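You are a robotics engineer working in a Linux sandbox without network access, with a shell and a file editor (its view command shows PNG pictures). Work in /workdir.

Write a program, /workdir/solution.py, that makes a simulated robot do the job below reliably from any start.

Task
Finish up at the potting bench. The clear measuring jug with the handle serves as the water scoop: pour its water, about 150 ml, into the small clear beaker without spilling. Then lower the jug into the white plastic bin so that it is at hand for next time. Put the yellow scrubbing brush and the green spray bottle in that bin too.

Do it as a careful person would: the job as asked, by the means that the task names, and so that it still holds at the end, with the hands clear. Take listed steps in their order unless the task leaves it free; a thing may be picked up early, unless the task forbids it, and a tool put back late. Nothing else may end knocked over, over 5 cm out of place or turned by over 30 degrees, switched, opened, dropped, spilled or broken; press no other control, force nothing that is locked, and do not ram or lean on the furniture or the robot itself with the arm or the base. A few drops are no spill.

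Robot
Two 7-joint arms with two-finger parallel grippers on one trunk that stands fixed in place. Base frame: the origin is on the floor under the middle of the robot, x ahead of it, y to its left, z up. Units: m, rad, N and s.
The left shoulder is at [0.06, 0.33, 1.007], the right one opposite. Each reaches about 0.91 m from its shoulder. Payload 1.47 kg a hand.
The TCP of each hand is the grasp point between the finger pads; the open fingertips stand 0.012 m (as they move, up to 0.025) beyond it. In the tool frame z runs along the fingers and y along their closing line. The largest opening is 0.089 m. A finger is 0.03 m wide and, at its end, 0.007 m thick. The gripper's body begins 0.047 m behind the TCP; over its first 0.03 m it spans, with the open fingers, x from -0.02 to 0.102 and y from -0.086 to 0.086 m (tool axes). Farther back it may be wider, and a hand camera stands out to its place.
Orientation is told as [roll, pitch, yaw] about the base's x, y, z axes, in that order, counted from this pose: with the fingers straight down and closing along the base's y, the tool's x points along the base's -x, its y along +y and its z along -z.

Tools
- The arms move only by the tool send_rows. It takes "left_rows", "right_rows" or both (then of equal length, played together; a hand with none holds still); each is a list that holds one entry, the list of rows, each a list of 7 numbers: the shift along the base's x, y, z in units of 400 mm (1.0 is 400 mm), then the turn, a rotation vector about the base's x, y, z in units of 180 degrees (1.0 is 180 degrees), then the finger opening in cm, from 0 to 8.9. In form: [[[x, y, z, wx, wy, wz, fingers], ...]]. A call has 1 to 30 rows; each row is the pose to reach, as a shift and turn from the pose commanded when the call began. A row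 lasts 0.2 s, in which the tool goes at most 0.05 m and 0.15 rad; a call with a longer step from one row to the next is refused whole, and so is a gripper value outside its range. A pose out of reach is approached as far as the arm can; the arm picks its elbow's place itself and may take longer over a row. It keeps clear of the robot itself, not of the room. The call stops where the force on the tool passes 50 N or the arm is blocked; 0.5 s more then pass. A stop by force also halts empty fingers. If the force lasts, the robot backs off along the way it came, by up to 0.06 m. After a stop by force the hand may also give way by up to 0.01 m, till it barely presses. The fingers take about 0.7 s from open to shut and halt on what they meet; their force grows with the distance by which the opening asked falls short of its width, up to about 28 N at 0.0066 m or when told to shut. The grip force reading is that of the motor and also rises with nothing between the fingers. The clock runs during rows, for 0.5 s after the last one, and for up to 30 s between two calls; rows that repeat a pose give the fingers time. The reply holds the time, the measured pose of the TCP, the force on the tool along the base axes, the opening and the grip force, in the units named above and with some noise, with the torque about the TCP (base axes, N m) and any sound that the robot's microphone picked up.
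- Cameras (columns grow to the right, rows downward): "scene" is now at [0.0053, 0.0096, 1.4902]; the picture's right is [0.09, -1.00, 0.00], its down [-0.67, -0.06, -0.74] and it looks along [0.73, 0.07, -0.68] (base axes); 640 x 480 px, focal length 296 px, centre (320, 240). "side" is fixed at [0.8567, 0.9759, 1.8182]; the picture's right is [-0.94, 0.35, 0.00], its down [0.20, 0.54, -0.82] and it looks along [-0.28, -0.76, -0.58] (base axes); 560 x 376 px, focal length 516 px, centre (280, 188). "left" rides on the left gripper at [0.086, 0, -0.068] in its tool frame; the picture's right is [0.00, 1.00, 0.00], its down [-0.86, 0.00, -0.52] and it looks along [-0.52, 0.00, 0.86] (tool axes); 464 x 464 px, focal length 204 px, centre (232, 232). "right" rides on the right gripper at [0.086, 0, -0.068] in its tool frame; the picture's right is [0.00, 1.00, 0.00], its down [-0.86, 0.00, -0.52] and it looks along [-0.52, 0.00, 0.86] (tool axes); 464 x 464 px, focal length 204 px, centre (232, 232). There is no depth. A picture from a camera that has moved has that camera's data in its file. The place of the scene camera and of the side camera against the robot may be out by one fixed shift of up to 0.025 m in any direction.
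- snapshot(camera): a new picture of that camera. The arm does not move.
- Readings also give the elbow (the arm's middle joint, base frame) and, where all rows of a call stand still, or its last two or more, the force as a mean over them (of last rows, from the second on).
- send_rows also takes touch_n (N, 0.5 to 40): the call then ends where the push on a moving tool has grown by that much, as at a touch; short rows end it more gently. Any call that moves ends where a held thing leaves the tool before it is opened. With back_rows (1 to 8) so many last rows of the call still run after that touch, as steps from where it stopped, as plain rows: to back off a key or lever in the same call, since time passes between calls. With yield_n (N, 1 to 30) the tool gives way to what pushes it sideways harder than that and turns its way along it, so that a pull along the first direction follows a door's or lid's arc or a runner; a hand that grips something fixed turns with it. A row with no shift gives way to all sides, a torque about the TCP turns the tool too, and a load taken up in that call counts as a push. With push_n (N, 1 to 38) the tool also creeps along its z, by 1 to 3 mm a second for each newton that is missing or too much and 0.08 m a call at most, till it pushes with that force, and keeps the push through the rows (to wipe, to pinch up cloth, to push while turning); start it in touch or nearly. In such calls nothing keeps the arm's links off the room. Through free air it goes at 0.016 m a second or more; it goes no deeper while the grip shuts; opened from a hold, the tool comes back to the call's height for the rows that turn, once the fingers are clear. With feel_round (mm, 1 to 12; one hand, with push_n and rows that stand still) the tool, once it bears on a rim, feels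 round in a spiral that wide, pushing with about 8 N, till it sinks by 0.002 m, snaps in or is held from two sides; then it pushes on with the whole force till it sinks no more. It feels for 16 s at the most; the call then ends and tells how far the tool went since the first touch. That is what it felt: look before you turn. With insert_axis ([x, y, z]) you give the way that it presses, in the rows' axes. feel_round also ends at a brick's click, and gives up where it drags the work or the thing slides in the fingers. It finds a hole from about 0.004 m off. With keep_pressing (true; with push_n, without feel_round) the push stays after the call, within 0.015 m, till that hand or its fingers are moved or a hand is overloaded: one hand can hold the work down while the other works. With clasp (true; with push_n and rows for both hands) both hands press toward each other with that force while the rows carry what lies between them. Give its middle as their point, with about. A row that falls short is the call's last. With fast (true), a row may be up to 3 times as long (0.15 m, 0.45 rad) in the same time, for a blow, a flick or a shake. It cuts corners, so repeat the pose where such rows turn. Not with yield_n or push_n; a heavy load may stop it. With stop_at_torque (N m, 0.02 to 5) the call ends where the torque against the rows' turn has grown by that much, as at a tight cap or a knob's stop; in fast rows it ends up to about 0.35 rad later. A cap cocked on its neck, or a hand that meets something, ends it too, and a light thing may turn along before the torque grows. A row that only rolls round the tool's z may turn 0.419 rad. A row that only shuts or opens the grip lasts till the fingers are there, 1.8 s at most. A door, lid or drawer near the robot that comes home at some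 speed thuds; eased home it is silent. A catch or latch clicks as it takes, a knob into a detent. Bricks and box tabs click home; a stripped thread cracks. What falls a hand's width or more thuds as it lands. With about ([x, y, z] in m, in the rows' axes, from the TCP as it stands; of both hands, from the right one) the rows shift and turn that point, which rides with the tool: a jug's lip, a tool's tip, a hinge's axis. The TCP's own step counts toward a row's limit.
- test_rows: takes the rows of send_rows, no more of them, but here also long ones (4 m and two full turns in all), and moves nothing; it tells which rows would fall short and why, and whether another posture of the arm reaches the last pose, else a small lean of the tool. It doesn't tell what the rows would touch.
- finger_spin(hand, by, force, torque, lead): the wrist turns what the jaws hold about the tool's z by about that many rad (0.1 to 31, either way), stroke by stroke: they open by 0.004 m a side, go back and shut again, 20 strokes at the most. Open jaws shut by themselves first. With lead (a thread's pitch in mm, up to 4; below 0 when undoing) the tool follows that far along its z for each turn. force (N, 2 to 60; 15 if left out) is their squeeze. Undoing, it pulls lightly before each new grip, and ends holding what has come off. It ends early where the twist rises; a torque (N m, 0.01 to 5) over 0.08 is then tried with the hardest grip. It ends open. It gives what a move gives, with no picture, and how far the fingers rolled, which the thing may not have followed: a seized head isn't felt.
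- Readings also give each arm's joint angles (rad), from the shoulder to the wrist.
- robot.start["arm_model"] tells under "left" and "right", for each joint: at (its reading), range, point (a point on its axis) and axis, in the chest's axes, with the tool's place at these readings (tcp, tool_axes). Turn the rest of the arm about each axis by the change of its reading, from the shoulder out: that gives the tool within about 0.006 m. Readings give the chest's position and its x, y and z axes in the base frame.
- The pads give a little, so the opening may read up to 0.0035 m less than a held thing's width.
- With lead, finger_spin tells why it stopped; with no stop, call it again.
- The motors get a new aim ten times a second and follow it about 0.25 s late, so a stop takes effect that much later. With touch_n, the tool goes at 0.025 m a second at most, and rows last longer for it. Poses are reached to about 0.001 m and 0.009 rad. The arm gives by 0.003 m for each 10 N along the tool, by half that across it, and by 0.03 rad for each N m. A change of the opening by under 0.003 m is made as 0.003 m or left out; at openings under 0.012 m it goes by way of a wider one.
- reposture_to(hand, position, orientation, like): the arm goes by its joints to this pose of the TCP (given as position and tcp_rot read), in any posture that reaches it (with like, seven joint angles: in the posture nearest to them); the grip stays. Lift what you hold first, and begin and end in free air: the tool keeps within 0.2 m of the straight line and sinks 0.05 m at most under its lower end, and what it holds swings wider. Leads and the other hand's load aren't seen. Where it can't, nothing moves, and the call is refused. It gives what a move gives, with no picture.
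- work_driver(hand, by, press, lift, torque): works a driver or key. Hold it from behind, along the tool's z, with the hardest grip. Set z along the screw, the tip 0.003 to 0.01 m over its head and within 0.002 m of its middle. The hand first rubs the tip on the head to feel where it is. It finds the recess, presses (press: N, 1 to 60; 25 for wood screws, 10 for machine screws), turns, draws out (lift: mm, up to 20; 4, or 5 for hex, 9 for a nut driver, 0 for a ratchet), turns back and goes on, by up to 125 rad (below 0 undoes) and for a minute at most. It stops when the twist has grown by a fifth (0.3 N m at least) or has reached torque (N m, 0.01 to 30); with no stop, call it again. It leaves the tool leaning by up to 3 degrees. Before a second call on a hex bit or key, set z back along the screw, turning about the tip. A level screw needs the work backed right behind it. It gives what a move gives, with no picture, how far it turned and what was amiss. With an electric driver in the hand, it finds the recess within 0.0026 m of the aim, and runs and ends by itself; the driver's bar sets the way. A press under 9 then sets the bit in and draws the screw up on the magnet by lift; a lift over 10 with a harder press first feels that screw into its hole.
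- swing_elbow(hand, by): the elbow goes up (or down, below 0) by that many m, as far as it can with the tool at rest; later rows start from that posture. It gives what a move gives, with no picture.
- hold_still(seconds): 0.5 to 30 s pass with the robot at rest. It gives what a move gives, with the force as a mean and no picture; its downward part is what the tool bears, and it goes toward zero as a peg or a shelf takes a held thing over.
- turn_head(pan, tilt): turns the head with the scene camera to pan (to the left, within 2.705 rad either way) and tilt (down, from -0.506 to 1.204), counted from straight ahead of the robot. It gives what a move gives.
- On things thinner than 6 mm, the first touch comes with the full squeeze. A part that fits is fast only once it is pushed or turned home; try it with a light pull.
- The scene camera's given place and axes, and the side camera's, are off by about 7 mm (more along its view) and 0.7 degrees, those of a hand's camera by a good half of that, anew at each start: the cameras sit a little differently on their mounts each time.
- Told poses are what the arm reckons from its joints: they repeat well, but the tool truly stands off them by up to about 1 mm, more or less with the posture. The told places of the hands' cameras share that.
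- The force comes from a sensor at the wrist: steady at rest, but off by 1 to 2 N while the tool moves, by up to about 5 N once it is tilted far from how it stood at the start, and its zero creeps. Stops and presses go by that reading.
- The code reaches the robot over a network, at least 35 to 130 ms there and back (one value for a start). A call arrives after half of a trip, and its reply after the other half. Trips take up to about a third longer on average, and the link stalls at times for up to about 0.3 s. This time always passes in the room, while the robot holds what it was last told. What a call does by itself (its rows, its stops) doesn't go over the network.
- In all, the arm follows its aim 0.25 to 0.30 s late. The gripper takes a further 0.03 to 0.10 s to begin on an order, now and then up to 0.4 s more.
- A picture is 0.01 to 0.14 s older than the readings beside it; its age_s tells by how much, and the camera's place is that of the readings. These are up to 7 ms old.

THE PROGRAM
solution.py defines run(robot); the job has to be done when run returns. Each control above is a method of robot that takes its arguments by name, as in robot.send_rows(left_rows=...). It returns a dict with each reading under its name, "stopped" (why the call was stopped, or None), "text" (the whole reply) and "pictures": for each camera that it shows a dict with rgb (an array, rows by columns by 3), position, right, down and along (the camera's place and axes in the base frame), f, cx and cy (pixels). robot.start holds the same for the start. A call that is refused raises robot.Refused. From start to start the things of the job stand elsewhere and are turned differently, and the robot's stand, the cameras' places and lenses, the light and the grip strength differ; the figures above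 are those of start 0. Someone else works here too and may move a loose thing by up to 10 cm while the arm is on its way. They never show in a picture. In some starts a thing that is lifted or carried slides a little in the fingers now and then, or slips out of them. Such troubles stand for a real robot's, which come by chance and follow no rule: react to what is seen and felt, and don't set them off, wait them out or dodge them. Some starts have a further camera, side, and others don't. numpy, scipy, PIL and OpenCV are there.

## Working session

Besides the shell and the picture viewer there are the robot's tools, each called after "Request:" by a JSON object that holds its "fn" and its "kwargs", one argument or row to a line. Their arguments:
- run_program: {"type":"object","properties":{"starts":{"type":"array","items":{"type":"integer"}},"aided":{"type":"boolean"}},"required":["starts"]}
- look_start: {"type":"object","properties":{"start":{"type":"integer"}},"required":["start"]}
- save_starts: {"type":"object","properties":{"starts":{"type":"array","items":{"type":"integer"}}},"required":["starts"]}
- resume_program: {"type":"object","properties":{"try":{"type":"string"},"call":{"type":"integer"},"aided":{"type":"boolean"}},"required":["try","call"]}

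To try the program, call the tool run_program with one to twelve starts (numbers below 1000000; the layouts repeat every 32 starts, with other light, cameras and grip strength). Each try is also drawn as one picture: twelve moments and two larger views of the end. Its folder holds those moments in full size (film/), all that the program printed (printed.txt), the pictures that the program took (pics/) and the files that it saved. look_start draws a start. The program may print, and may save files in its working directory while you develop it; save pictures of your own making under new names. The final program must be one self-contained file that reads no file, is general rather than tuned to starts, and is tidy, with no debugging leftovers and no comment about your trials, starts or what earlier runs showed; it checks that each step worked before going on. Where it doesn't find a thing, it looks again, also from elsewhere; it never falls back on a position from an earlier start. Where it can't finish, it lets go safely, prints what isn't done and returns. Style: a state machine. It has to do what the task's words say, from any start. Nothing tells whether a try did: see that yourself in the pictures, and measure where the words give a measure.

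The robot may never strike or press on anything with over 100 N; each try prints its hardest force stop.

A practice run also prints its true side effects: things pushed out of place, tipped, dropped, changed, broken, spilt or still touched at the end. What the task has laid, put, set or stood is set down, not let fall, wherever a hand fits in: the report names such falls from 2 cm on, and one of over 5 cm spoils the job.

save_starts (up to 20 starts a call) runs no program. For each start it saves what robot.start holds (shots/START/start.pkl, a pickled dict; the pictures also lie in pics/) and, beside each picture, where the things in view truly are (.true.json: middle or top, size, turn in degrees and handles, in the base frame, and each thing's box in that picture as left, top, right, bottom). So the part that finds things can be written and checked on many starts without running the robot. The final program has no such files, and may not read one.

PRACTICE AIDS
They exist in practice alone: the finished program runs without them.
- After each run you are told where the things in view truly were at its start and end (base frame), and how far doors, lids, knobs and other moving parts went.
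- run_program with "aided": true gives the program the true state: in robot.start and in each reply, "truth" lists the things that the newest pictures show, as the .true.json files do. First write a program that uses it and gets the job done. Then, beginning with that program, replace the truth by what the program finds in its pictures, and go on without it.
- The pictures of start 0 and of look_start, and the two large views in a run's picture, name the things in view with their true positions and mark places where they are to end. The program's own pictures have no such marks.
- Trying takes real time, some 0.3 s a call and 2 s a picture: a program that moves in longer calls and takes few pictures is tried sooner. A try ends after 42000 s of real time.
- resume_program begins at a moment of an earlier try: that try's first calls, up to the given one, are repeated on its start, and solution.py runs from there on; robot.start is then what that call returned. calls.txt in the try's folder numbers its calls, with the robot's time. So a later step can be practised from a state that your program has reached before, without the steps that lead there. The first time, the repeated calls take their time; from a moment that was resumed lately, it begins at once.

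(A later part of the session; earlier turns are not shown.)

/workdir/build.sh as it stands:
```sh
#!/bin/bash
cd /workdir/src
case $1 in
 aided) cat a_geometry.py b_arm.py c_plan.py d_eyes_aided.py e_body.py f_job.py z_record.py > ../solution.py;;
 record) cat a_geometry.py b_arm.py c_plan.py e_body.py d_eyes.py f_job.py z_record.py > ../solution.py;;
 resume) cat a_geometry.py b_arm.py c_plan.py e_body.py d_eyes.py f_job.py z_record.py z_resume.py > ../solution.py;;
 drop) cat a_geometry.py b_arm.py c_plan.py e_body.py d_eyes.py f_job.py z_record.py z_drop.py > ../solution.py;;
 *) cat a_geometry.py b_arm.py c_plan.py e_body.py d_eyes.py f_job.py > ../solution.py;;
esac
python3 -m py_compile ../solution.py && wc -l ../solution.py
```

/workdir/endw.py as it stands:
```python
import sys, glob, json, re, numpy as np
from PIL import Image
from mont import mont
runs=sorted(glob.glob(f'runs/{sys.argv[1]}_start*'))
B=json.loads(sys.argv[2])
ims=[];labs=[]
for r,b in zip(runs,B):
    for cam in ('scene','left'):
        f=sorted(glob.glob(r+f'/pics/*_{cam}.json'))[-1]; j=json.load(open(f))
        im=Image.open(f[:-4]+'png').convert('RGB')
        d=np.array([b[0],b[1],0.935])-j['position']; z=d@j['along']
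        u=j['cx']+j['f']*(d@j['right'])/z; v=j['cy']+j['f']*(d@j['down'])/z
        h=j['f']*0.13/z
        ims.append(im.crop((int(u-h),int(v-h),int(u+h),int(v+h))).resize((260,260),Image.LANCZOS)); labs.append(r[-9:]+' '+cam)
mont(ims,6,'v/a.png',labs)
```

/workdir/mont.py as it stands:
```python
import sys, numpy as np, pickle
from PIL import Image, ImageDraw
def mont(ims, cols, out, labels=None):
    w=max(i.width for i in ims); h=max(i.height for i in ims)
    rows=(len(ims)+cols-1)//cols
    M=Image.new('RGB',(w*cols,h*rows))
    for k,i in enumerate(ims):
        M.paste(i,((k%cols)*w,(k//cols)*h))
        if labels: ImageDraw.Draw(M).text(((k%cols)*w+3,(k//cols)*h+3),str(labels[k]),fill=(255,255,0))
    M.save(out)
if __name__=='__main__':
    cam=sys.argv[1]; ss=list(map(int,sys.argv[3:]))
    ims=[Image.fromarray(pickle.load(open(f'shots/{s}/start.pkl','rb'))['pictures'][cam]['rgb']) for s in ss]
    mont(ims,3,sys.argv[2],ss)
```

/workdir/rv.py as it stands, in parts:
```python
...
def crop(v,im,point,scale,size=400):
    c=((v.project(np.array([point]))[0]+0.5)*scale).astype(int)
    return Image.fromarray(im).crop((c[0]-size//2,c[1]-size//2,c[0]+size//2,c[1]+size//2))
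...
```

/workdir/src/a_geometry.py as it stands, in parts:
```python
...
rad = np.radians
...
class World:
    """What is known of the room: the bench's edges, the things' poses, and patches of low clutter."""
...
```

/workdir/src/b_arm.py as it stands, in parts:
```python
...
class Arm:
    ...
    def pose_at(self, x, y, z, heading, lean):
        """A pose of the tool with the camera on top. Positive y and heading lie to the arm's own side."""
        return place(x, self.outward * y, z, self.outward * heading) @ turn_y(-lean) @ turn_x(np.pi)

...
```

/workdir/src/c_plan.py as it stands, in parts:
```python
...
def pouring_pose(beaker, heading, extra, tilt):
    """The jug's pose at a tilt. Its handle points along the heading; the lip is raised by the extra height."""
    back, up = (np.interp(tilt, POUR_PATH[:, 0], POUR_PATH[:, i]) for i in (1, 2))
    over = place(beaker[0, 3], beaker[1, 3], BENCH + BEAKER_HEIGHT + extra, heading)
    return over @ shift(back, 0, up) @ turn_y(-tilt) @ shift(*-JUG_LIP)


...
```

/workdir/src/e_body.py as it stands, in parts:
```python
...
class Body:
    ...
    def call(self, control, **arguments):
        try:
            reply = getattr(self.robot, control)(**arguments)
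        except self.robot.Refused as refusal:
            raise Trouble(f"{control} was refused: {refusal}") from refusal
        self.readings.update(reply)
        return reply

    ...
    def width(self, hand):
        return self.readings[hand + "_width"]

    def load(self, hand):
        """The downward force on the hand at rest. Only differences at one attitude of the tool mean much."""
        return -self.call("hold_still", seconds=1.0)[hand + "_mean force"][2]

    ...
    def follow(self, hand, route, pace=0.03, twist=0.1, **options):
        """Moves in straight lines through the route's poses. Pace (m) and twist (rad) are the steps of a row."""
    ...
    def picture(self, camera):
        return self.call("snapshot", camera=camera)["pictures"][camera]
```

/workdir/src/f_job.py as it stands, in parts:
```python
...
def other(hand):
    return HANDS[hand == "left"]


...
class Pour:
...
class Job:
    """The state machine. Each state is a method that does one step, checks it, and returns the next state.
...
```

```bash
cd /workdir && cat pl.py && python3 - <<'E'
import pickle, numpy as np
np.set_printoptions(precision=4,suppress=True)
for d in ('025_start3209','025_start3210','025_start3201'):
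    calls=pickle.load(open(f'runs/{d}/calls.pkl','rb'))
    for i,c in enumerate(calls,1):
        if any(t in('pour','tip_back','bring_to_beaker') for t in c['tags']):
            e=c['errand']; print(d,i,c['name'],c['tags'][:3],c['reply']['time_s'],e['hand'],c['reply'].get(e['hand']+'_mean force'), e['pour'] and (e['pour']['beaker'][:2,3],round(np.degrees(e['pour']['heading'])),e['pour']['extra']))
E
sed -n 140,316p src/a_geometry.py
```

```text
"""pl.py helpers: a Job at a recorded moment, for planning offline."""
from rv import *
def job_at(d,call=-1):
    calls=pickle.load(open(f'/workdir/runs/{d}/calls.pkl','rb')); st,_=pickle.load(open(f'/workdir/runs/{d}/log.pkl','rb'))
    class R: start=st; Refused=RuntimeError
    job=Job(R()); c=calls[call if call<0 else call-1]
    for k in calls[:calls.index(c)+1 if False else (len(calls) if call<0 else call)]: job.body.readings.update(k['reply'])
    job.world=World(**c['world'])
    return job,calls
def show(w):
    for n,P in w.things.items(): print(' ',n,P[:3,3],'yaw',round(np.degrees(yaw_of(P))),'tilt',round(np.degrees(tilt_of(P))),'axis',P[:3,2])
    print('  front',w.front,'end',w.right_end,[(s[0][:3,3],s[1]) for s in w.clutter])
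def why(job,hand,name,only=None):
    p=job.planner(hand,name); g=job.grips[only or name]; pose=job.world.things[name]
    tools=np.array([x.tool for x in g]); idx,j=p.arm.postures(pose@tools)
    print(hand,'stretch',np.round(p.stretch(pose@tools),1).tolist())
    for i,q in zip(idx,j):
        tool,links=p.arm.balls(q[None])
        parts={'bench':[job.world.bench()],'wall':job.world.obstacles()[:1],'clutter':job.world.clutter,**{n:solids_at(n,P) for n,P in job.world.things.items()}}
        out=[]
        for n,s in parts.items():
            a=p.hand_gap(tool,s)[0] if n!=name else 1; b=[clearance(links[:,k:k+1],LINK_RADII[k],s)[0] for k in range(links.shape[1])]; c=clearance(links[:,-1:],ELBOW_REACH,s)[0] if n!=name else 1
            if a<0.006: out.append(f'{n}:hand{1000*a:.0f}')
            if min(b)<0.006: out.append(f'{n}:link{np.argmin(b)}:{1000*min(b):.0f}')
            if c<0.006: out.append(f'{n}:elbow{1000*c:.0f}')
        print('  grip',i,np.round(q,1),out)
025_start3209 24 send_rows ['call', 'send', 'follow'] 52.2 left None None
025_start3209 25 hold_still ['call', 'load', 'bring_to_beaker'] 53.8 left [-0.31, 0.19, -3.25] None


def hull_points(parts, count):
    """Points spread over a body that is made of convex parts."""
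    between = [(part[:, None] * share + part[None] * (1 - share)).reshape(-1, 3)
               for part in parts for share in (0.25, 0.5)]
    return thin_out(np.vstack(between), count)


@dataclass
class Shape:
    """A kind of thing. Its frame stands in the middle of its foot, z up."""
    label: str
    height: float
    solids: list                                  # for clearance: (middle, half sizes, corner radius)
    points: np.ndarray = None                     # for clearance when it is carried
    parts: list = field(default_factory=list)     # what it looks like: (colour, corners of a convex part)
    falls: list = field(default_factory=list)     # the attitudes in which it may lie after a fall

    @property
    def middle(self):
        return np.array([[0, 0, self.height / 2]])

    def lowest(self, poses):
        return (poses[..., 2, :3] @ self.points.T).min(-1) + poses[..., 2, 3]

    def lying(self):
        """Its poses after a fall, with its middle over the origin."""
        poses = [attitude @ shift(z=-self.height / 2) for attitude in self.falls]
        return [shift(z=-self.lowest(pose)) @ pose for pose in poses]


JUG_HEIGHT, JUG_RIM, JUG_FOOT = 0.145, 0.0593, 0.0495
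JUG_LIP = np.array([-0.0715, 0.0, 0.143])
BEAKER_HEIGHT, BEAKER_RIM = 0.095, 0.0345
BIN_HALF, BIN_HEIGHT = np.array([0.15, 0.18]), 0.10


def jug_rim():
    """The rim, from the lip round to the lip. The handle is at +x."""
    angle = rad(np.linspace(138, 0, 24))
    spout = [JUG_LIP, (-0.0703, 0.005, 0.143), (-0.0660, 0.0125, 0.1435), (-0.056, 0.0255, 0.1445)]
    half = np.vstack([spout, np.c_[JUG_RIM * np.cos(angle), JUG_RIM * np.sin(angle), np.full(24, JUG_HEIGHT)]])
    return np.vstack([half, half[-2::-1] * (1, -1, 1)])


JUG_HANDLE = np.array([(0.059, 0, 0.131), (0.082, 0, 0.131), (0.092, 0, 0.126), (0.096, 0, 0.115), (0.093, 0, 0.026)])


def jug_shape():
    wall = [ring(z, JUG_FOOT + (JUG_RIM - JUG_FOOT) * z / JUG_HEIGHT) for z in (0, 0.035, 0.07, 0.105)]
    points = np.vstack(wall + [line(jug_rim(), 0.02), line(JUG_HANDLE + (0.005, 0, 0), 0.02)])
    solids = [((0, 0, 0.0725), (0.06, 0.06, 0.0725), 0.06), ((0.015, 0, 0.08), (0.087, 0.012, 0.065), 0.005)]
    falls = [turn_x(side * rad(86)) @ turn_z(-side * rad(26)) for side in (-1, 1)]
    return Shape("jug", JUG_HEIGHT, solids, points, [], falls)


def brush_shape():
    half = [(-0.0815, 0.012), (-0.074, 0.023), (0.038, 0.0315), (0.058, 0.024), (0.0815, 0.004)]
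    block = np.array([(x, side * y, z) for x, y in half for side in (-1, 1) for z in (0.022, 0.036)])
    bar = [(-0.066, 0, 0.040), (-0.062, 0, 0.060), (-0.048, 0, 0.072), (0.030, 0, 0.072), (0.046, 0, 0.060),
           (0.054, 0, 0.040)]
    parts = [block] + [rod(a, b, 0.012) for a, b in zip(bar, bar[1:])]
    points = hull_points([np.vstack([block, block * (0.97, 0.95, 0)])] + parts[1:], 70)
    solids = [((0, 0, 0.018), (0.082, 0.032, 0.018), 0.015), ((-0.008, 0, 0.06), (0.072, 0.012, 0.024), 0.01)]
    return Shape("brush", 0.084, solids, points, [("yellow", part) for part in parts], turn_x(rad([-110, 110])))


def bottle_shape():
    """The nozzle and the trigger are at -x."""
    body = np.vstack([ring(0, 0.038, 0.023), ring(0.008, 0.041, 0.026), ring(0.06, 0.041, 0.026)])
    shoulder = np.vstack([ring(0.07, 0.041, 0.026), ring(0.085, 0.037, 0.024), ring(0.13, 0.0135)])
    neck = np.vstack([ring(0.13, 0.0135), ring(0.152, 0.0135)])
    collar = np.vstack([ring(0.152, 0.0165), ring(0.172, 0.0165), ring(0.186, 0.013)])
    trigger = prism([(-0.034, 0.194), (-0.042, 0.194), (-0.047, 0.168), (-0.045, 0.149), (-0.04, 0.149)], 0.0045)
    nozzle = prism([(-0.057, 0.204), (-0.057, 0.221), (-0.044, 0.221), (-0.044, 0.204)], 0.0085)
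    head = prism([(-0.043, 0.224), (0.022, 0.222), (0.033, 0.214), (0.036, 0.187), (-0.015, 0.19),
                  (-0.043, 0.198)], 0.012)
    tail = prism([(0.033, 0.214), (0.041, 0.179), (0.036, 0.177), (0.02, 0.187)], 0.012)
    parts = [("printed", body), ("green", shoulder), ("green", neck), ("orange", collar), ("orange", trigger),
             ("orange", nozzle), ("white", head), ("white", tail)]
    solids = [((0, 0, 0.05), (0.042, 0.027, 0.05), 0.022), ((0, 0, 0.125), (0.028, 0.02, 0.025), 0.018),
              ((-0.0075, 0, 0.187), (0.05, 0.016, 0.038), 0.005)]
    points = hull_points([part for _, part in parts], 70)
    return Shape("spray bottle", 0.225, solids, points, parts, turn_x(rad([-95, 95])))


def bin_shape():
    (a, b), h = BIN_HALF, BIN_HEIGHT / 2
    walls = [((side * (a - 0.003), 0, h), (0.003, b, h), 0.0) for side in (-1, 1)]
    walls += [((0, side * (b - 0.003), h), (a, 0.003, h), 0.0) for side in (-1, 1)]
    edges = [line([(a, b, z), (-a, b, z), (-a, -b, z), (a, -b, z), (a, b, z)], 0.04) for z in (0, BIN_HEIGHT)]
    return Shape("bin", BIN_HEIGHT, walls, np.vstack(edges), [("white", np.vstack(edges))])


def beaker_shape():
    points = np.vstack([ring(0, BEAKER_RIM), ring(BEAKER_HEIGHT, BEAKER_RIM)])
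    solids = [((0, 0, BEAKER_HEIGHT / 2), (0.037, 0.037, BEAKER_HEIGHT / 2), 0.037)]
    return Shape("beaker", BEAKER_HEIGHT, solids, points)


SHAPES = {"bin": bin_shape(), "brush": brush_shape(), "bottle": bottle_shape(), "jug": jug_shape(),
          "beaker": beaker_shape()}


def solids_at(name, pose):
    return [(pose @ shift(*middle), np.array(half), radius) for middle, half, radius in SHAPES[name].solids]


def box_solid(low, high):
    low, high = np.array(low, float), np.array(high, float)
    return shift(*(low + high) / 2), (high - low) / 2, 0.0


def post_solid(middle, radius, half_height):
    return shift(*middle), np.array([radius, radius, half_height]), radius


def clearance(points, radii, solids, horizon=0.06):
    """The least gap between each set of balls (sets, balls, 3) and the solids, up to the horizon."""
    least = np.full(len(points), horizon, np.float32)
    points = points.astype(np.float32)
    middle = (points.max(1) + points.min(1)) / 2
    spread = length(points.max(1) - middle) + np.max(radii)

    def distance(at, pose, half, radius):
        local = np.abs((at - pose[:3, 3].astype(np.float32)) @ pose[:3, :3].astype(np.float32))
        x, y = local[..., 0] - np.float32(half[0] - radius), local[..., 1] - np.float32(half[1] - radius)
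        side = np.hypot(np.maximum(x, 0), np.maximum(y, 0)) + np.minimum(np.maximum(x, y), 0) - np.float32(radius)
        top = local[..., 2] - np.float32(half[2])
        return np.hypot(np.maximum(side, 0), np.maximum(top, 0)) + np.minimum(np.maximum(side, top), 0)

    for solid in solids:
        near = distance(middle, *solid) - spread < least
        if near.any():
            least[near] = np.minimum(least[near], (distance(points[near], *solid) - radii).min(1))
    return least


@dataclass
class World:
    """What is known of the room: the bench's edges, the things' poses, and patches of low clutter."""
    front: float
    right_end: float
    things: dict
    clutter: list

    @property
    def wall(self):
        return self.front + BENCH_DEPTH

    def bench(self):
        return box_solid((self.front, self.right_end, 0.0), (self.wall, 3.0, BENCH))

    def obstacles(self, without=None):
        solids = [box_solid((self.wall, -3.0, 0.0), (self.wall + 1, 3.0, 3.0))] + self.clutter
        for name, pose in self.things.items():
            if name != without:
                solids += solids_at(name, pose)
        return solids

    def moved(self, name, pose):
        return replace(self, things={**self.things, name: pose})

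    def without(self, name):
        return replace(self, things={other: pose for other, pose in self.things.items() if other != name})

    def within_walls(self, name, poses, leeway=0.0):
        """Whether the thing, at these poses, reaches below the bin's rim, and only inside the bin."""
        local = carry_points(invert(self.things["bin"]) @ poses, SHAPES[name].points)
        low, inside = local[..., 2] < BIN_HEIGHT, (np.abs(local[..., :2]) < BIN_HALF + leeway).all(-1)
        return low.any(-1) & (inside | ~low).all(-1)

    def in_bin(self, name):
        return name in self.things and bool(self.within_walls(name, self.things[name], 0.012))

Traceback (most recent call last):
  File "<stdin>", line 7, in <module>
KeyError: 'time_s'
```

```bash
cd /workdir && python3 - <<'E'
import pickle, numpy as np
np.set_printoptions(precision=4,suppress=True)
for d in ('025_start3209','025_start3210','025_start3201'):
    calls=pickle.load(open(f'runs/{d}/calls.pkl','rb'))
    for i,c in enumerate(calls,1):
        if any(t in('pour','tip_back','bring_to_beaker') for t in c['tags']):
            e=c['errand']; print(d,i,c['name'],c['tags'][:4],c['reply'].get('time_s'),e['hand'],c['reply'].get(e['hand']+'_mean force'), e['pour'] and (e['pour']['beaker'][:2,3],round(np.degrees(e['pour']['heading'])),e['pour']['extra']))
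E
cat src/b_arm.py; python3 endw.py 025 "[[0.47,-0.031],[0.38,-0.079],[0.446,-0.092]]"
```

```text
025_start3209 24 send_rows ['call', 'send', 'follow', 'bring_to_beaker'] 52.2 left None None
025_start3209 25 hold_still ['call', 'load', 'bring_to_beaker', 'run'] 53.8 left [-0.31, 0.19, -3.25] None
025_start3209 26 snapshot ['call', 'picture', 'look', 'check_hold'] None left None (array([ 0.3788, -0.0827]), 60, np.float64(0.0))
025_start3209 27 send_rows ['call', 'send', 'follow', 'tip'] 57.2 left None (array([ 0.3788, -0.0758]), 60, np.float64(0.0))
025_start3209 28 snapshot ['call', 'picture', 'look', 'check_hold'] None left None (array([ 0.3788, -0.0758]), 60, np.float64(0.0))
025_start3209 29 send_rows ['call', 'send', 'follow', 'tip'] 60.8 left None (array([ 0.3793, -0.0762]), 60, np.float64(0.0))
025_start3209 30 snapshot ['call', 'picture', 'look', 'check_hold'] None left None (array([ 0.3793, -0.0762]), 60, np.float64(0.0))
025_start3209 31 send_rows ['call', 'send', 'follow', 'tip'] 65.7 left None (array([ 0.3797, -0.0758]), 60, np.float64(0.0))
025_start3209 32 send_rows ['call', 'send', 'follow', 'tip'] 69.9 left None (array([ 0.3797, -0.0758]), 60, np.float64(0.0))
025_start3209 33 send_rows ['call', 'send', 'follow', 'tip'] 76.2 left None (array([ 0.3797, -0.0758]), 60, np.float64(0.0))
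025_start3209 34 send_rows ['call', 'send', 'follow', 'tip'] 79.0 left None (array([ 0.3797, -0.0758]), 60, np.float64(0.0))
025_start3209 35 hold_still ['call', 'pour', 'run', 'run'] 81.2 left [-0.16, 0.02, -1.48] (array([ 0.3797, -0.0758]), 60, np.float64(0.0))
025_start3209 36 send_rows ['call', 'send', 'follow', 'tip'] 85.6 left None (array([ 0.3797, -0.0758]), 60, np.float64(0.0))
025_start3209 37 hold_still ['call', 'load', 'tip_back', 'run'] 87.2 left [-0.31, 0.18, -1.51] (array([ 0.3797, -0.0758]), 60, np.float64(0.0))
025_start3209 38 snapshot ['call', 'picture', 'look', 'check_hold'] None left None None
025_start3210 88 send_rows ['call', 'send', 'follow', 'bring_to_beaker'] 168.4 left None None
025_start3210 89 hold_still ['call', 'load', 'bring_to_beaker', 'run'] 169.9 left [0.34, -0.2, -3.0] None
025_start3210 90 snapshot ['call', 'picture', 'look', 'check_hold'] None left None (array([ 0.4477, -0.0903]), 45, np.float64(0.0))
025_start3210 91 send_rows ['call', 'send', 'follow', 'tip'] 173.1 left None (array([ 0.4482, -0.0916]), 45, np.float64(0.0))
025_start3210 92 snapshot ['call', 'picture', 'look', 'check_hold'] None left None (array([ 0.4482, -0.0916]), 45, np.float64(0.0))
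025_start3210 93 send_rows ['call', 'send', 'follow', 'tip'] 177.2 left None (array([ 0.448 , -0.0926]), 45, np.float64(0.0))
025_start3210 94 snapshot ['call', 'picture', 'look', 'check_hold'] None left None (array([ 0.448 , -0.0926]), 45, np.float64(0.0))
025_start3210 95 send_rows ['call', 'send', 'follow', 'tip'] 184.3 left None (array([ 0.4484, -0.0925]), 45, np.float64(0.0))
025_start3210 96 send_rows ['call', 'send', 'follow', 'tip'] 190.2 left None (array([ 0.4484, -0.0925]), 45, np.float64(0.0))
025_start3210 97 send_rows ['call', 'send', 'follow', 'tip'] 193.0 left None (array([ 0.4484, -0.0925]), 45, np.float64(0.0))
025_start3210 98 hold_still ['call', 'pour', 'run', 'run'] 195.2 left [-0.6, -0.47, -1.69] (array([ 0.4484, -0.0925]), 45, np.float64(0.0))
025_start3210 99 send_rows ['call', 'send', 'follow', 'tip'] 199.7 left None (array([ 0.4484, -0.0925]), 45, np.float64(0.0))
025_start3210 100 hold_still ['call', 'load', 'tip_back', 'run'] 201.3 left [0.68, -0.22, -1.44] (array([ 0.4484, -0.0925]), 45, np.float64(0.0))
025_start3210 101 snapshot ['call', 'picture', 'look', 'check_hold'] None left None None
025_start3201 25 send_rows ['call', 'send', 'follow', 'bring_to_beaker'] 51.5 left None None
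025_start3201 26 hold_still ['call', 'load', 'bring_to_beaker', 'run'] 53.1 left [0.01, -0.3, -2.96] None
025_start3201 27 snapshot ['call', 'picture', 'look', 'check_hold'] None left None (array([ 0.4689, -0.0295]), 240, np.float64(0.0))
025_start3201 28 send_rows ['call', 'send', 'follow', 'tip'] 56.2 left None (array([ 0.4689, -0.0319]), 240, np.float64(0.0))
025_start3201 29 snapshot ['call', 'picture', 'look', 'check_hold'] None left None (array([ 0.4689, -0.0319]), 240, np.float64(0.0))
025_start3201 30 send_rows ['call', 'send', 'follow', 'tip'] 59.9 left None (array([ 0.469 , -0.0321]), 240, np.float64(0.0))
025_start3201 31 snapshot ['call', 'picture', 'look', 'check_hold'] None left None (array([ 0.469 , -0.0321]), 240, np.float64(0.0))
025_start3201 32 send_rows ['call', 'send', 'follow', 'tip'] 66.8 left None (array([ 0.4691, -0.0323]), 240, np.float64(0.0))
025_start3201 33 send_rows ['call', 'send', 'follow', 'tip'] 72.8 left None (array([ 0.4691, -0.0323]), 240, np.float64(0.0))
025_start3201 34 send_rows ['call', 'send', 'follow', 'tip'] 75.6 left None (array([ 0.4691, -0.0323]), 240, np.float64(0.0))
025_start3201 35 hold_still ['call', 'pour', 'run', 'run'] 77.6 left [-0.51, 0.02, -1.77] (array([ 0.4691, -0.0323]), 240, np.float64(0.0))
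025_start3201 36 send_rows ['call', 'send', 'follow', 'tip'] 82.0 left None (array([ 0.4691, -0.0323]), 240, np.float64(0.0))
025_start3201 37 hold_still ['call', 'load', 'tip_back', 'run'] 83.6 left [-0.08, -0.39, -1.45] (array([ 0.4691, -0.0323]), 240, np.float64(0.0))
025_start3201 38 snapshot ['call', 'picture', 'look', 'check_hold'] None left None None
# ---------------------------------------------------------------- the arm

def finger_tip(opening):
    """How far the fingers reach beyond the TCP."""
    return 0.026 - 1.7 * opening ** 2


def hand_balls(opening):
    """Balls (x, y, z, radius in the tool frame) that cover the fingers and the gripper's body."""
    y = opening / 2
    balls = [(x, side * (y + 0.005), z, 0.006) for side in (-1, 1) for x in (-0.01, 0.01)
             for z in finger_tip(opening) - np.array([0.004, 0.021, 0.038])]
    for side in (-1, 1):
        balls += [(0, side * (y + 0.014), -0.04, 0.016), (0, side * (y + 0.026), -0.064, 0.017),
                  (0, side * 0.035, -0.09, 0.033)]
    return np.array(balls)


HALF_OPEN, WIDE_OPEN = 0.056, 0.089
HAND_BALLS = hand_balls(HALF_OPEN)
WRIST_BALLS = np.array([(0.086, 0, -0.07, 0.025), (0.06, 0, -0.105, 0.018), (-0.043, 0, -0.11, 0.022),
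                        (0, 0, -0.125, 0.052), (0, 0, -0.165, 0.05), (0, 0, -0.205, 0.05), (0, 0, -0.25, 0.06)])
FOREARM = np.array([0.0, 0.075, 0.15, 0.225, 0.3])     # balls on the forearm, counted from the wrist
LINK_RADII = np.r_[WRIST_BALLS[:, 3], 0.065, 0.062, 0.058, 0.055, 0.06, 0.085]
ELBOW_REACH = 0.14                                     # of its housing, which stands out to the side


class Arm:
    """The kinematics of one arm. Joint angles come in batches (count, 7)."""

    def __init__(self, start, hand):
        model, chest = start["arm_model"][hand], np.array(start["chest position"])
        self.hand = hand
        self.outward = 1.0 if hand == "left" else -1.0
        self.zero = np.array(model["at"])
        self.points = np.array(model["point"]) + chest
        self.axes = np.array(model["axis"]) / length(np.array(model["axis"]))[:, None]
        self.tool = shift(*(np.array(model["tcp"]) + chest))
        self.tool[:3, :3] = Rotation.from_matrix(np.array(model["tool_axes"]).T).as_matrix()
        self.cross = [np.cross(np.eye(3), axis) for axis in self.axes]
        self.shoulder = self.points[0]
        self.forearm_sign = np.sign((self.points[3] - self.points[4]) @ self.axes[4])
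        # The limits keep the elbow from locking straight and the hand from folding onto the arm.
        self.low, self.high = np.array(model["range"]).T
        self.low[[3, 5]] = 0.55, -1.3
        self.high[[3, 5]] = 2.95, 2.75

    def forward(self, joints):
        """The tool's pose, and each joint's point and axis."""
        spin, move = np.tile(np.eye(3), (len(joints), 1, 1)), np.zeros((len(joints), 3))
        points, axes = np.empty((2, len(joints), 7, 3))
        angles = (joints - self.zero)[:, :, None, None]
        for i, cross in enumerate(self.cross):
            points[:, i], axes[:, i] = spin @ self.points[i] + move, spin @ self.axes[i]
            spin = spin @ (np.eye(3) + np.sin(angles[:, i]) * cross + (1 - np.cos(angles[:, i])) * (cross @ cross))
            move = points[:, i] - spin @ self.points[i]
        tool = shift(*move.T)
        tool[:, :3, :3] = spin
        return tool @ self.tool, points, axes

    def correction(self, joints, target, damping=1e-5):
        """The least change of the joints that takes the tool to the target, as the robot's control picks it."""
        tool, points, axes = self.forward(joints)
        move, spin = difference(tool, target)
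        error = np.c_[move, 0.3 * spin]
        rates = np.concatenate([np.cross(axes, tool[:, None, :3, 3] - points), 0.3 * axes], 2)
        normal = np.swapaxes(rates, 1, 2) @ rates + damping * np.eye(6)
        return (rates @ np.linalg.solve(normal, error[..., None]))[..., 0], length(error)

    def postures(self, targets, elbows=(-0.7, 0.0, 0.7), wrists=(-1.3, 0.0, 1.3)):
        """Postures that reach the targets: the index of the target, and the joints."""
        index, elbow, wrist = combinations(range(len(targets)), elbows, wrists)
        index = index.astype(int)
        targets = targets[index]
        reach = targets[:, :3, 3] - 0.25 * targets[:, :3, 2] - self.shoulder
        joints = np.tile([0.0, -0.1, 0.0, 1.6, 0.0, 1.1, 0.0], (len(index), 1))
        joints[:, 0] = self.axes[0, 2] * (np.arctan2(reach[:, 1], reach[:, 0]) + elbow)
        joints[:, 2] = -self.axes[0, 2] * elbow
        joints[:, 4] = wrist
        for _ in range(30):
            change, error = self.correction(joints, targets, 1e-3)
            joints += change * np.minimum(1, 0.5 / (np.abs(change).max(1, keepdims=True) + 1e-9))
            joints[:, 6] = wrap(joints[:, 6])
            joints[:, :6] = np.clip(joints[:, :6], self.low[:6] + 0.1, self.high[:6] - 0.1)
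        good = (error < 0.001) & (self.joint_room(joints) > 0.09)
        _, first = np.unique(np.c_[index, np.round(joints / 0.5)][good], axis=0, return_index=True)
        return index[good][first], joints[good][first]

    def joint_room(self, joints):
        return np.minimum(joints - self.low, self.high - joints).min(-1)

    def balls(self, joints):
        """The tool's pose, and the middles of the balls of the links."""
        tool, points, axes = self.forward(joints)
        forearm = points[:, 4, None] + self.forearm_sign * FOREARM[:, None] * axes[:, 4, None]
        links = np.concatenate([carry_points(tool, WRIST_BALLS[:, :3]), forearm, points[:, 3, None]], 1)
        return tool, links

    def solids(self, joints):
        """This arm as an obstacle to the other one."""
        (tool,), (links,) = self.balls(joints[None])
        hand, upper_arm = (tool @ shift(z=-0.02))[:3, 3], (links[-1] + self.shoulder) / 2
        balls = [*zip(links, LINK_RADII), (hand, 0.08), (upper_arm, 0.09)]
        return [post_solid(middle, radius, radius) for middle, radius in balls] + [self.column()]

    def column(self):
        return post_solid(self.shoulder - (0, 0, 0.1), 0.075, 0.18)

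    def trunk(self):
        return [post_solid((0, 0, 1.1), 0.05, 0.5), box_solid((-0.2, -0.5, 0.0), (0.2, 0.5, 0.75))]

    def pose_at(self, x, y, z, heading, lean):
        """A pose of the tool with the camera on top. Positive y and heading lie to the arm's own side."""
        return place(x, self.outward * y, z, self.outward * heading) @ turn_y(-lean) @ turn_x(np.pi)

    def posture_at(self, *where):
        return self.postures(self.pose_at(*where)[None], (0.0,), (0.0,))[1][0]
```

```bash
cd /workdir && cat > src/z_pour.py <<'E'


def run(robot):
    import pickle, json
    from PIL import Image
    X = json.load(open('/workdir/exp.json')); d = '/workdir/runs/' + X['run']
    calls = pickle.load(open(d + '/calls.pkl', 'rb')); first, log = pickle.load(open(d + '/log.pkl', 'rb'))
    c = calls[X['call']]; e = c['errand']; now = dict(robot.start); print(X)
    class R:
        start = first; Refused = robot.Refused
        def __getattr__(s, n): return getattr(robot, n)
    job = Job(R()); body = job.body; body.readings.update(now); body.call('hold_still', seconds=0.5)
    hand = e['hand']; eye = other(hand); body.fingers = {hand: 0.0, eye: body.width(eye)}
    job.world = World(**c['world']); P = Pour(**e['pour']); hold = e['hold']
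    b = P.beaker[:3, 3]; arm = body.arms[eye]
    body.follow(eye, [arm.pose_at(b[0] - 0.02, arm.outward * b[1] + 0.36, 1.25, -1.3, 0.75), arm.pose_at(b[0] - 0.02, arm.outward * b[1] + 0.27, 1.10, -1.45, 0.75)], pace=0.04)
    if 'path' in X:
        global POUR_PATH
        POUR_PATH = np.array(X['path'], float); POUR_PATH[:, 0] = rad(POUR_PATH[:, 0])
    k = itertools.count()
    def snap(tag, cams=(eye,)):
        for cam in cams: Image.fromarray(body.picture(cam)['rgb']).save(f'x{next(k):02d}_{cam}_{tag}.png')
    def tip(deg, twist): body.follow(hand, pouring_pose(P.beaker, P.heading, P.extra, rad(deg)) @ hold, pace=0.012, twist=twist)
    snap('before'); w0 = body.load(hand)
    for deg, twist, look in X['steps']:
        tip(deg, twist)
        if look: snap(str(deg[-1]), (eye, hand) if look > 1 else (eye,)); print(deg, body.readings['time_s'], body.readings[hand + '_contact_force'])
    body.call('hold_still', seconds=1.5); snap('end')
    tip([78, 62], 0.08); print('out', w0 - body.load(hand)); snap('after', (eye, hand))
E
cat >> build.sh <<'E'
E
sed -i 's|^ drop)| pour) cat a_geometry.py b_arm.py c_plan.py e_body.py d_eyes.py f_job.py z_pour.py > ../solution.py;;\n drop)|' build.sh && ./build.sh pour && python3 - <<'E'
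import json
steps=[[[66],0.008,1]]+[[[a],0.008,2 if a in(72,76,80) else 1] for a in (69,72,74,76,78,80,82,85,88)]+[[[100],0.02,1]]
json.dump(dict(run='025_start3209',call=30,steps=steps),open('exp.json','w'))
E
```

```text
2065 ../solution.py
```

Request:
{"fn": "resume_program", "kwargs": {
  "try": "025_start3209",
  "call": 30,
  "aided": true
}}

```text
start 3209: the program ran to its end; ended at 101 s after 35 calls; force stops 0; side effects: lab jug is still touched; picture: runs/026_start3209/film.png
truly, at the start (base frame, m): measuring jug middle [0.42, 0.251, 0.972], turned 87.0 degrees; lab beaker middle [0.38, -0.079, 0.947], turned 119.0 degrees; linen basket middle [0.664, -0.195, 0.95], turned -93.0 degrees; bench brush middle [0.563, -0.421, 0.942], turned 174.0 degrees; plant mister middle [0.636, 0.216, 1.012], turned 116.0 degrees; plant mister trigger middle [0.649, 0.189, 1.08], turned to -0.0 degrees (shut 0.0, open 20.0)
truly, at the end (base frame, m): measuring jug middle [0.436, 0.024, 1.06], turned 55.0 degrees; lab beaker middle [0.38, -0.079, 0.947], turned 119.0 degrees; linen basket middle [0.664, -0.195, 0.95], turned -93.0 degrees; bench brush middle [0.563, -0.421, 0.942], turned 174.0 degrees; plant mister middle [0.636, 0.216, 1.012], turned 116.0 degrees; plant mister trigger middle [0.649, 0.189, 1.08], turned to -0.0 degrees (shut 0.0, open 20.0)
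truly, parts that move: plant mister trigger turns from 0 (shut) to 20 (open) degrees: -0 at the start, -0 to -0 on the way, -0 at the end
{'run': '025_start3209', 'call': 30, 'steps': [[[66], 0.008, 1], [[69], 0.008, 1], [[72], 0.008, 2], [[74], 0.008, 1], [[76], 0.008, 2], [[78], 0.008, 1], [[80], 0.008, 2], [[82], 0.008, 1], [[85], 0.008, 1], [[88], 0.008, 1], [[100], 0.02, 1]]}
[66] 71.3 [-0.2, -0.1, -3.1]
[69] 73.6 [-0.1, 0.0, -3.1]
[72] 76.0 [-0.2, -0.1, -3.1]
[74] 78.1 [-0.1, -0.1, -2.5]
[76] 80.0 [0.0, 0.0, -2.8]
[78] 82.1 [-0.1, -0.1, -2.2]
[80] 83.8 [0.3, -0.4, -1.8]
[82] 86.0 [-0.1, 0.0, -1.9]
[85] 88.2 [-0.2, 0.2, -1.5]
[88] 90.5 [-0.3, -0.4, -1.8]
[100] 93.6 [0.0, -0.2, -1.4]
out 1.6400000000000001
```

```bash
cd /workdir && ls runs/026_start3209 && python3 - <<'E'
import glob
from PIL import Image
from mont import mont
fs=sorted(glob.glob('runs/026_start3209/x*_right_*.png'))
mont([Image.open(f).convert('RGB').crop((82,20,382,320)).resize((400,400),Image.LANCZOS) for f in fs],4,'v/a.png',[f.split('/')[-1] for f in fs])
E
```

```text
calls.txt
film
film.png
pics
printed.txt
solution.py
x00_right_before.png
x01_right_66.png
x02_right_69.png
x03_right_72.png
x04_left_72.png
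x05_right_74.png
x06_right_76.png
x07_left_76.png
x08_right_78.png
x09_right_80.png
x10_left_80.png
x11_right_82.png
x12_right_85.png
x13_right_88.png
x14_right_100.png
x15_right_end.png
x16_right_after.png
x17_left_after.png
```

View /workdir/v/a.png

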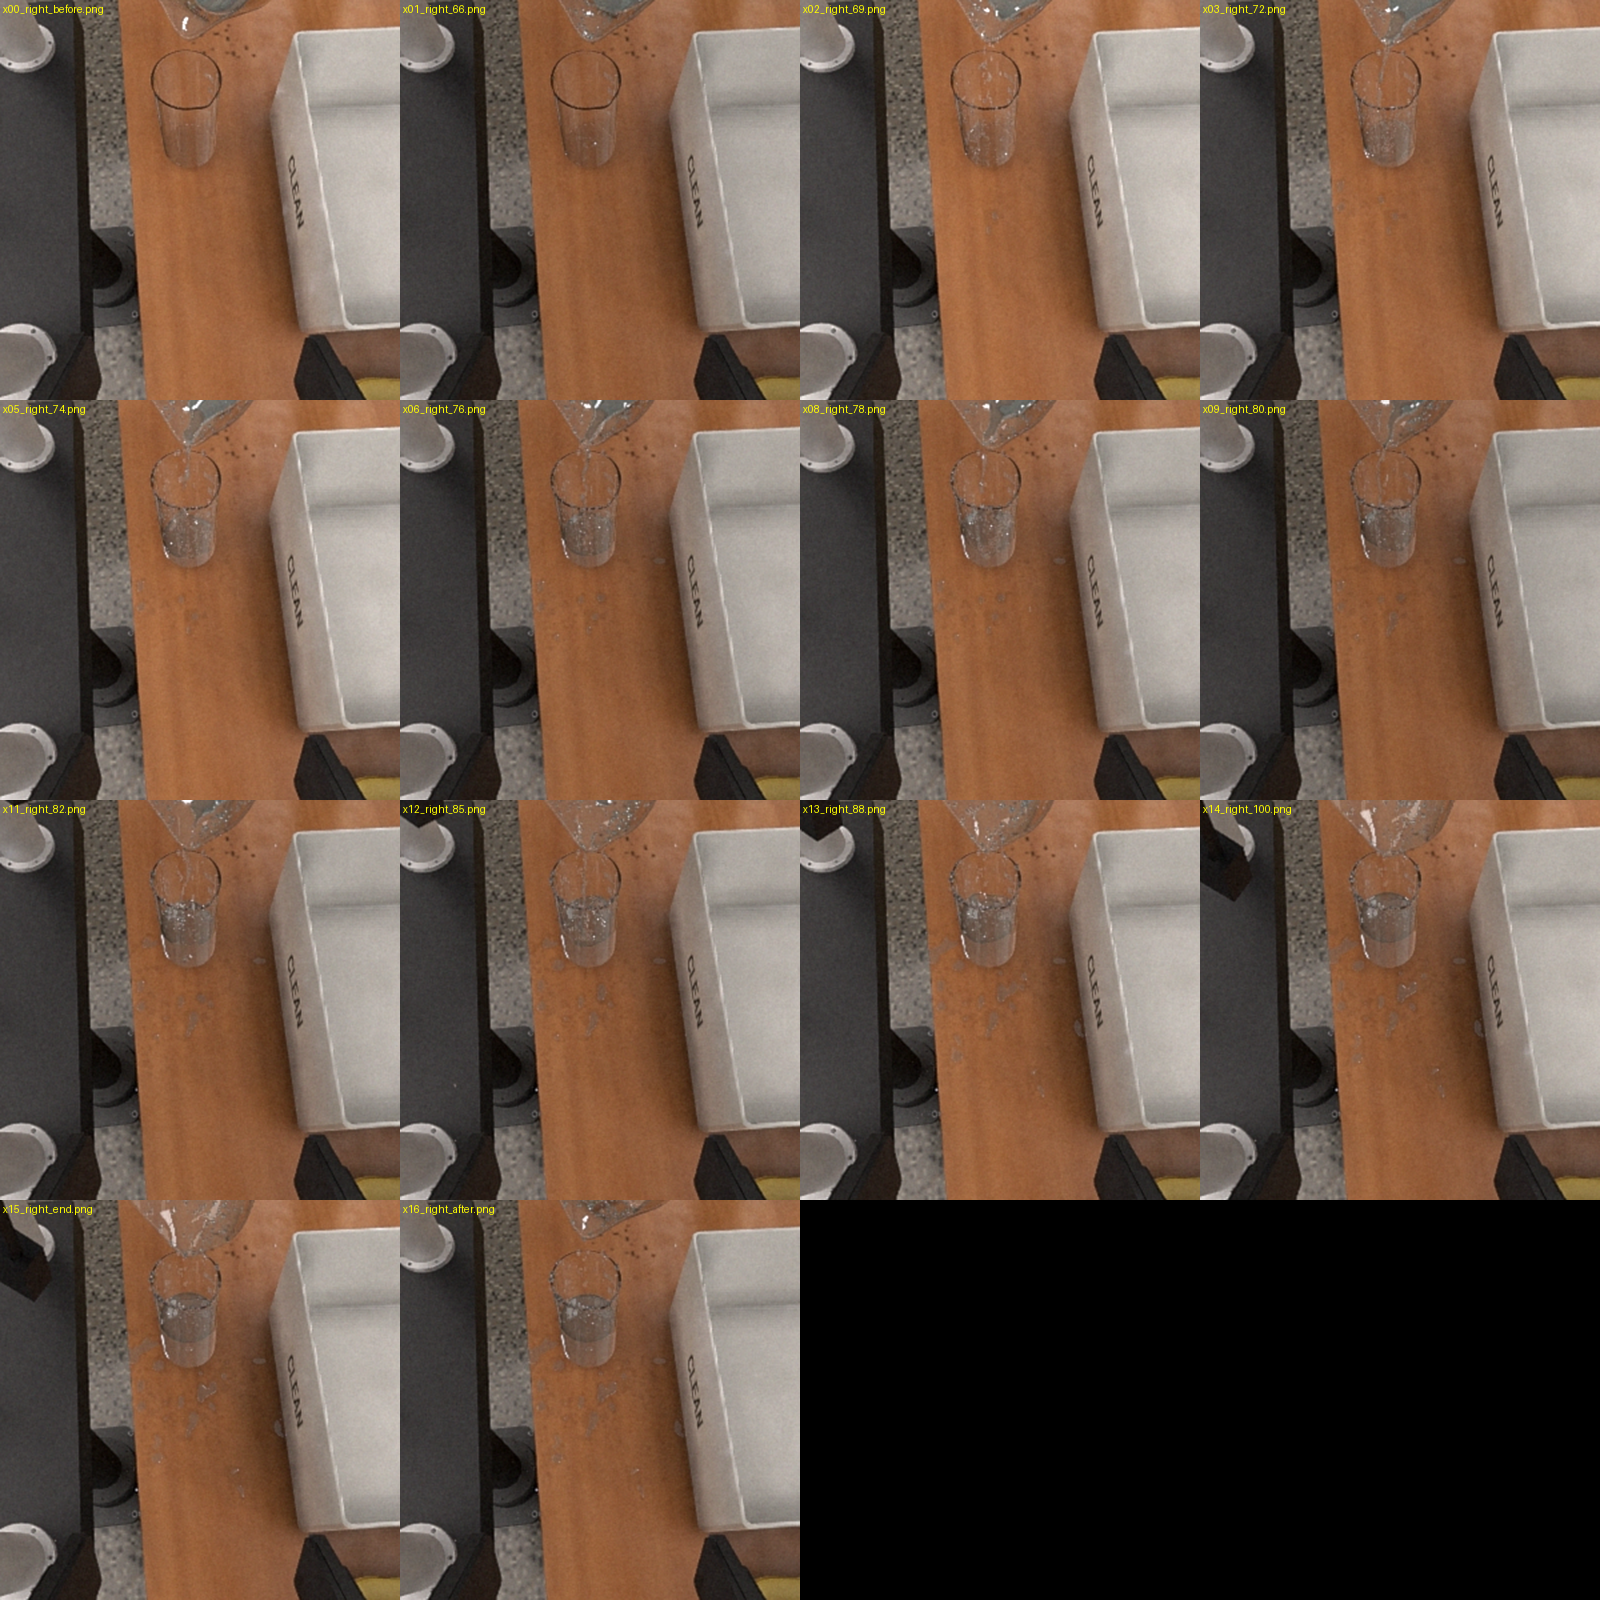

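```bash
cd /workdir && cat > wet.py <<'E'
import sys, glob, numpy as np, cv2
from PIL import Image
from mont import mont
ims=[];labs=[]
for r in sys.argv[1:]:
    d=glob.glob(f'runs/{r}_*')[0]
    eye=glob.glob(d+'/x00_*')[0].split('_')[-2]
    a,b=[np.array(Image.open(glob.glob(f'{d}/x*_{eye}_{t}.png')[0]).convert('RGB')).astype(np.float32) for t in('before','after')]
    A,B=[cv2.GaussianBlur(np.log(x+10),(0,0),1.0) for x in(a,b)]
    D=B-A; D-=np.median(D.reshape(-1,3),0)
    m=np.maximum(np.abs(D).max(2),np.abs(D[...,0]-D[...,2]))
    wood=cv2.erode(((A[...,0]-A[...,2])>0.5).astype(np.uint8),np.ones((5,5)))>0
    wood[:150]=False
    wet=(m>0.07)&wood
    txt=open(d+'/printed.txt').read().split('\n')
    print(r,'wet px',wet.sum(),txt[-2],txt[0][30:])
    ims.append(Image.fromarray(np.clip(m*1500,0,255).astype(np.uint8)).convert('RGB').crop((82,0,382,330)).resize((390,430))); labs.append(f'{r} {wet.sum()}')
mont(ims,4,'v/a.png',labs)
E
python3 wet.py 026; python3 - <<'E'
import json
json.dump(dict(run='025_start3209',call=30,steps=[[[78,88,100],0.025,0]]),open('exp.json','w'))
E
```

```text
026 wet px 3642 out 1.6400000000000001 ': 30, 'steps': [[[66], 0.008, 1], [[69], 0.008, 1], [[72], 0.008, 2], [[74], 0.008, 1], [[76], 0.008, 2], [[78], 0.008, 1], [[80], 0.008, 2], [[82], 0.008, 1], [[85], 0.008, 1], [[88], 0.008, 1], [[100], 0.02, 1]]}
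```

Request:
{"fn": "resume_program", "kwargs": {
  "try": "025_start3209",
  "call": 30,
  "aided": true
}}

```text
start 3209: the program ran to its end; ended at 82 s after 12 calls; force stops 0; side effects: lab jug is still touched; picture: runs/027_start3209/film.png
truly, at the start (base frame, m): measuring jug middle [0.42, 0.251, 0.972], turned 87.0 degrees; lab beaker middle [0.38, -0.079, 0.947], turned 119.0 degrees; linen basket middle [0.664, -0.195, 0.95], turned -93.0 degrees; bench brush middle [0.563, -0.421, 0.942], turned 174.0 degrees; plant mister middle [0.636, 0.216, 1.012], turned 116.0 degrees; plant mister trigger middle [0.649, 0.189, 1.08], turned to -0.0 degrees (shut 0.0, open 20.0)
truly, at the end (base frame, m): measuring jug middle [0.436, 0.025, 1.063], turned 58.0 degrees; lab beaker middle [0.38, -0.079, 0.947], turned 119.0 degrees; linen basket middle [0.664, -0.195, 0.95], turned -93.0 degrees; bench brush middle [0.563, -0.421, 0.942], turned 174.0 degrees; plant mister middle [0.636, 0.216, 1.012], turned 116.0 degrees; plant mister trigger middle [0.649, 0.189, 1.08], turned to -0.0 degrees (shut 0.0, open 20.0)
truly, parts that move: plant mister trigger turns from 0 (shut) to 20 (open) degrees: -0 at the start, -0 to -0 on the way, -0 at the end
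{'run': '025_start3209', 'call': 30, 'steps': [[[78, 88, 100], 0.025, 0]]}
out 1.5
```

```bash
cd /workdir && python3 wet.py 026 027; python3 - <<'E'
import json
json.dump(dict(run='025_start3209',call=30,steps=[[[78,88,100],0.05,0]]),open('exp.json','w'))
E
```

```text
026 wet px 3642 out 1.6400000000000001 ': 30, 'steps': [[[66], 0.008, 1], [[69], 0.008, 1], [[72], 0.008, 2], [[74], 0.008, 1], [[76], 0.008, 2], [[78], 0.008, 1], [[80], 0.008, 2], [[82], 0.008, 1], [[85], 0.008, 1], [[88], 0.008, 1], [[100], 0.02, 1]]}
027 wet px 1551 out 1.5 ': 30, 'steps': [[[78, 88, 100], 0.025, 0]]}
```

Request:
{"fn": "resume_program", "kwargs": {
  "try": "025_start3209",
  "call": 30,
  "aided": true
}}

```text
start 3209: the program ran to its end; ended at 78 s after 11 calls; force stops 0; side effects: lab jug is still touched; picture: runs/028_start3209/film.png
truly, at the start (base frame, m): measuring jug middle [0.42, 0.251, 0.972], turned 87.0 degrees; lab beaker middle [0.38, -0.079, 0.947], turned 119.0 degrees; linen basket middle [0.664, -0.195, 0.95], turned -93.0 degrees; bench brush middle [0.563, -0.421, 0.942], turned 174.0 degrees; plant mister middle [0.636, 0.216, 1.012], turned 116.0 degrees; plant mister trigger middle [0.649, 0.189, 1.08], turned to -0.0 degrees (shut 0.0, open 20.0)
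truly, at the end (base frame, m): measuring jug middle [0.437, 0.025, 1.06], turned 56.0 degrees; lab beaker middle [0.38, -0.079, 0.947], turned 119.0 degrees; linen basket middle [0.664, -0.195, 0.95], turned -93.0 degrees; bench brush middle [0.563, -0.421, 0.942], turned 174.0 degrees; plant mister middle [0.636, 0.216, 1.012], turned 116.0 degrees; plant mister trigger middle [0.649, 0.189, 1.08], turned to -0.0 degrees (shut 0.0, open 20.0)
truly, parts that move: plant mister trigger turns from 0 (shut) to 20 (open) degrees: -0 at the start, -0 to -0 on the way, -0 at the end
{'run': '025_start3209', 'call': 30, 'steps': [[[78, 88, 100], 0.05, 0]]}
out 1.5599999999999998
```

```bash
cd /workdir && python3 - <<'E'
import json
json.dump(dict(run='025_start3209',call=30,steps=[[[62],0.02,0],[[78,88],0.0085,0],[[100],0.02,0]],path=[(20, 0.05, 0.085), (45, 0.028, 0.042), (62, 0.016, 0.012), (78, 0.016, 0.005), (100, 0.012, 0.005)]),open('exp.json','w'))
E
```

```text
(no output)
```

Request:
{"fn": "resume_program", "kwargs": {
  "try": "025_start3209",
  "call": 30,
  "aided": true
}}

```text
start 3209: the program ran to its end; ended at 91 s after 14 calls; force stops 0; side effects: lab jug is still touched; picture: runs/029_start3209/film.png
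truly, at the start (base frame, m): measuring jug middle [0.42, 0.251, 0.972], turned 87.0 degrees; lab beaker middle [0.38, -0.079, 0.947], turned 119.0 degrees; linen basket middle [0.664, -0.195, 0.95], turned -93.0 degrees; bench brush middle [0.563, -0.421, 0.942], turned 174.0 degrees; plant mister middle [0.636, 0.216, 1.012], turned 116.0 degrees; plant mister trigger middle [0.649, 0.189, 1.08], turned to -0.0 degrees (shut 0.0, open 20.0)
truly, at the end (base frame, m): measuring jug middle [0.437, 0.025, 1.054], turned 58.0 degrees; lab beaker middle [0.38, -0.079, 0.947], turned 119.0 degrees; linen basket middle [0.664, -0.195, 0.95], turned -93.0 degrees; bench brush middle [0.563, -0.421, 0.942], turned 174.0 degrees; plant mister middle [0.636, 0.216, 1.012], turned 116.0 degrees; plant mister trigger middle [0.649, 0.189, 1.08], turned to -0.0 degrees (shut 0.0, open 20.0)
truly, parts that move: plant mister trigger turns from 0 (shut) to 20 (open) degrees: -0 at the start, -0 to -0 on the way, -0 at the end
{'run': '025_start3209', 'call': 30, 'steps': [[[62], 0.02, 0], [[78, 88], 0.0085, 0], [[100], 0.02, 0]], 'path': [[20, 0.05, 0.085], [45, 0.028, 0.042], [62, 0.016, 0.012], [78, 0.016, 0.005], [100, 0.012, 0.005]]}
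out 1.43
```

```bash
cd /workdir && python3 wet.py 026 027 028 029
```

```text
026 wet px 3642 out 1.6400000000000001 ': 30, 'steps': [[[66], 0.008, 1], [[69], 0.008, 1], [[72], 0.008, 2], [[74], 0.008, 1], [[76], 0.008, 2], [[78], 0.008, 1], [[80], 0.008, 2], [[82], 0.008, 1], [[85], 0.008, 1], [[88], 0.008, 1], [[100], 0.02, 1]]}
027 wet px 1551 out 1.5 ': 30, 'steps': [[[78, 88, 100], 0.025, 0]]}
028 wet px 1758 out 1.5599999999999998 ': 30, 'steps': [[[78, 88, 100], 0.05, 0]]}
029 wet px 1902 out 1.43 ': 30, 'steps': [[[62], 0.02, 0], [[78, 88], 0.0085, 0], [[100], 0.02, 0]], 'path': [[20, 0.05, 0.085], [45, 0.028, 0.042], [62, 0.016, 0.012], [78, 0.016, 0.005], [100, 0.012, 0.005]]}
```

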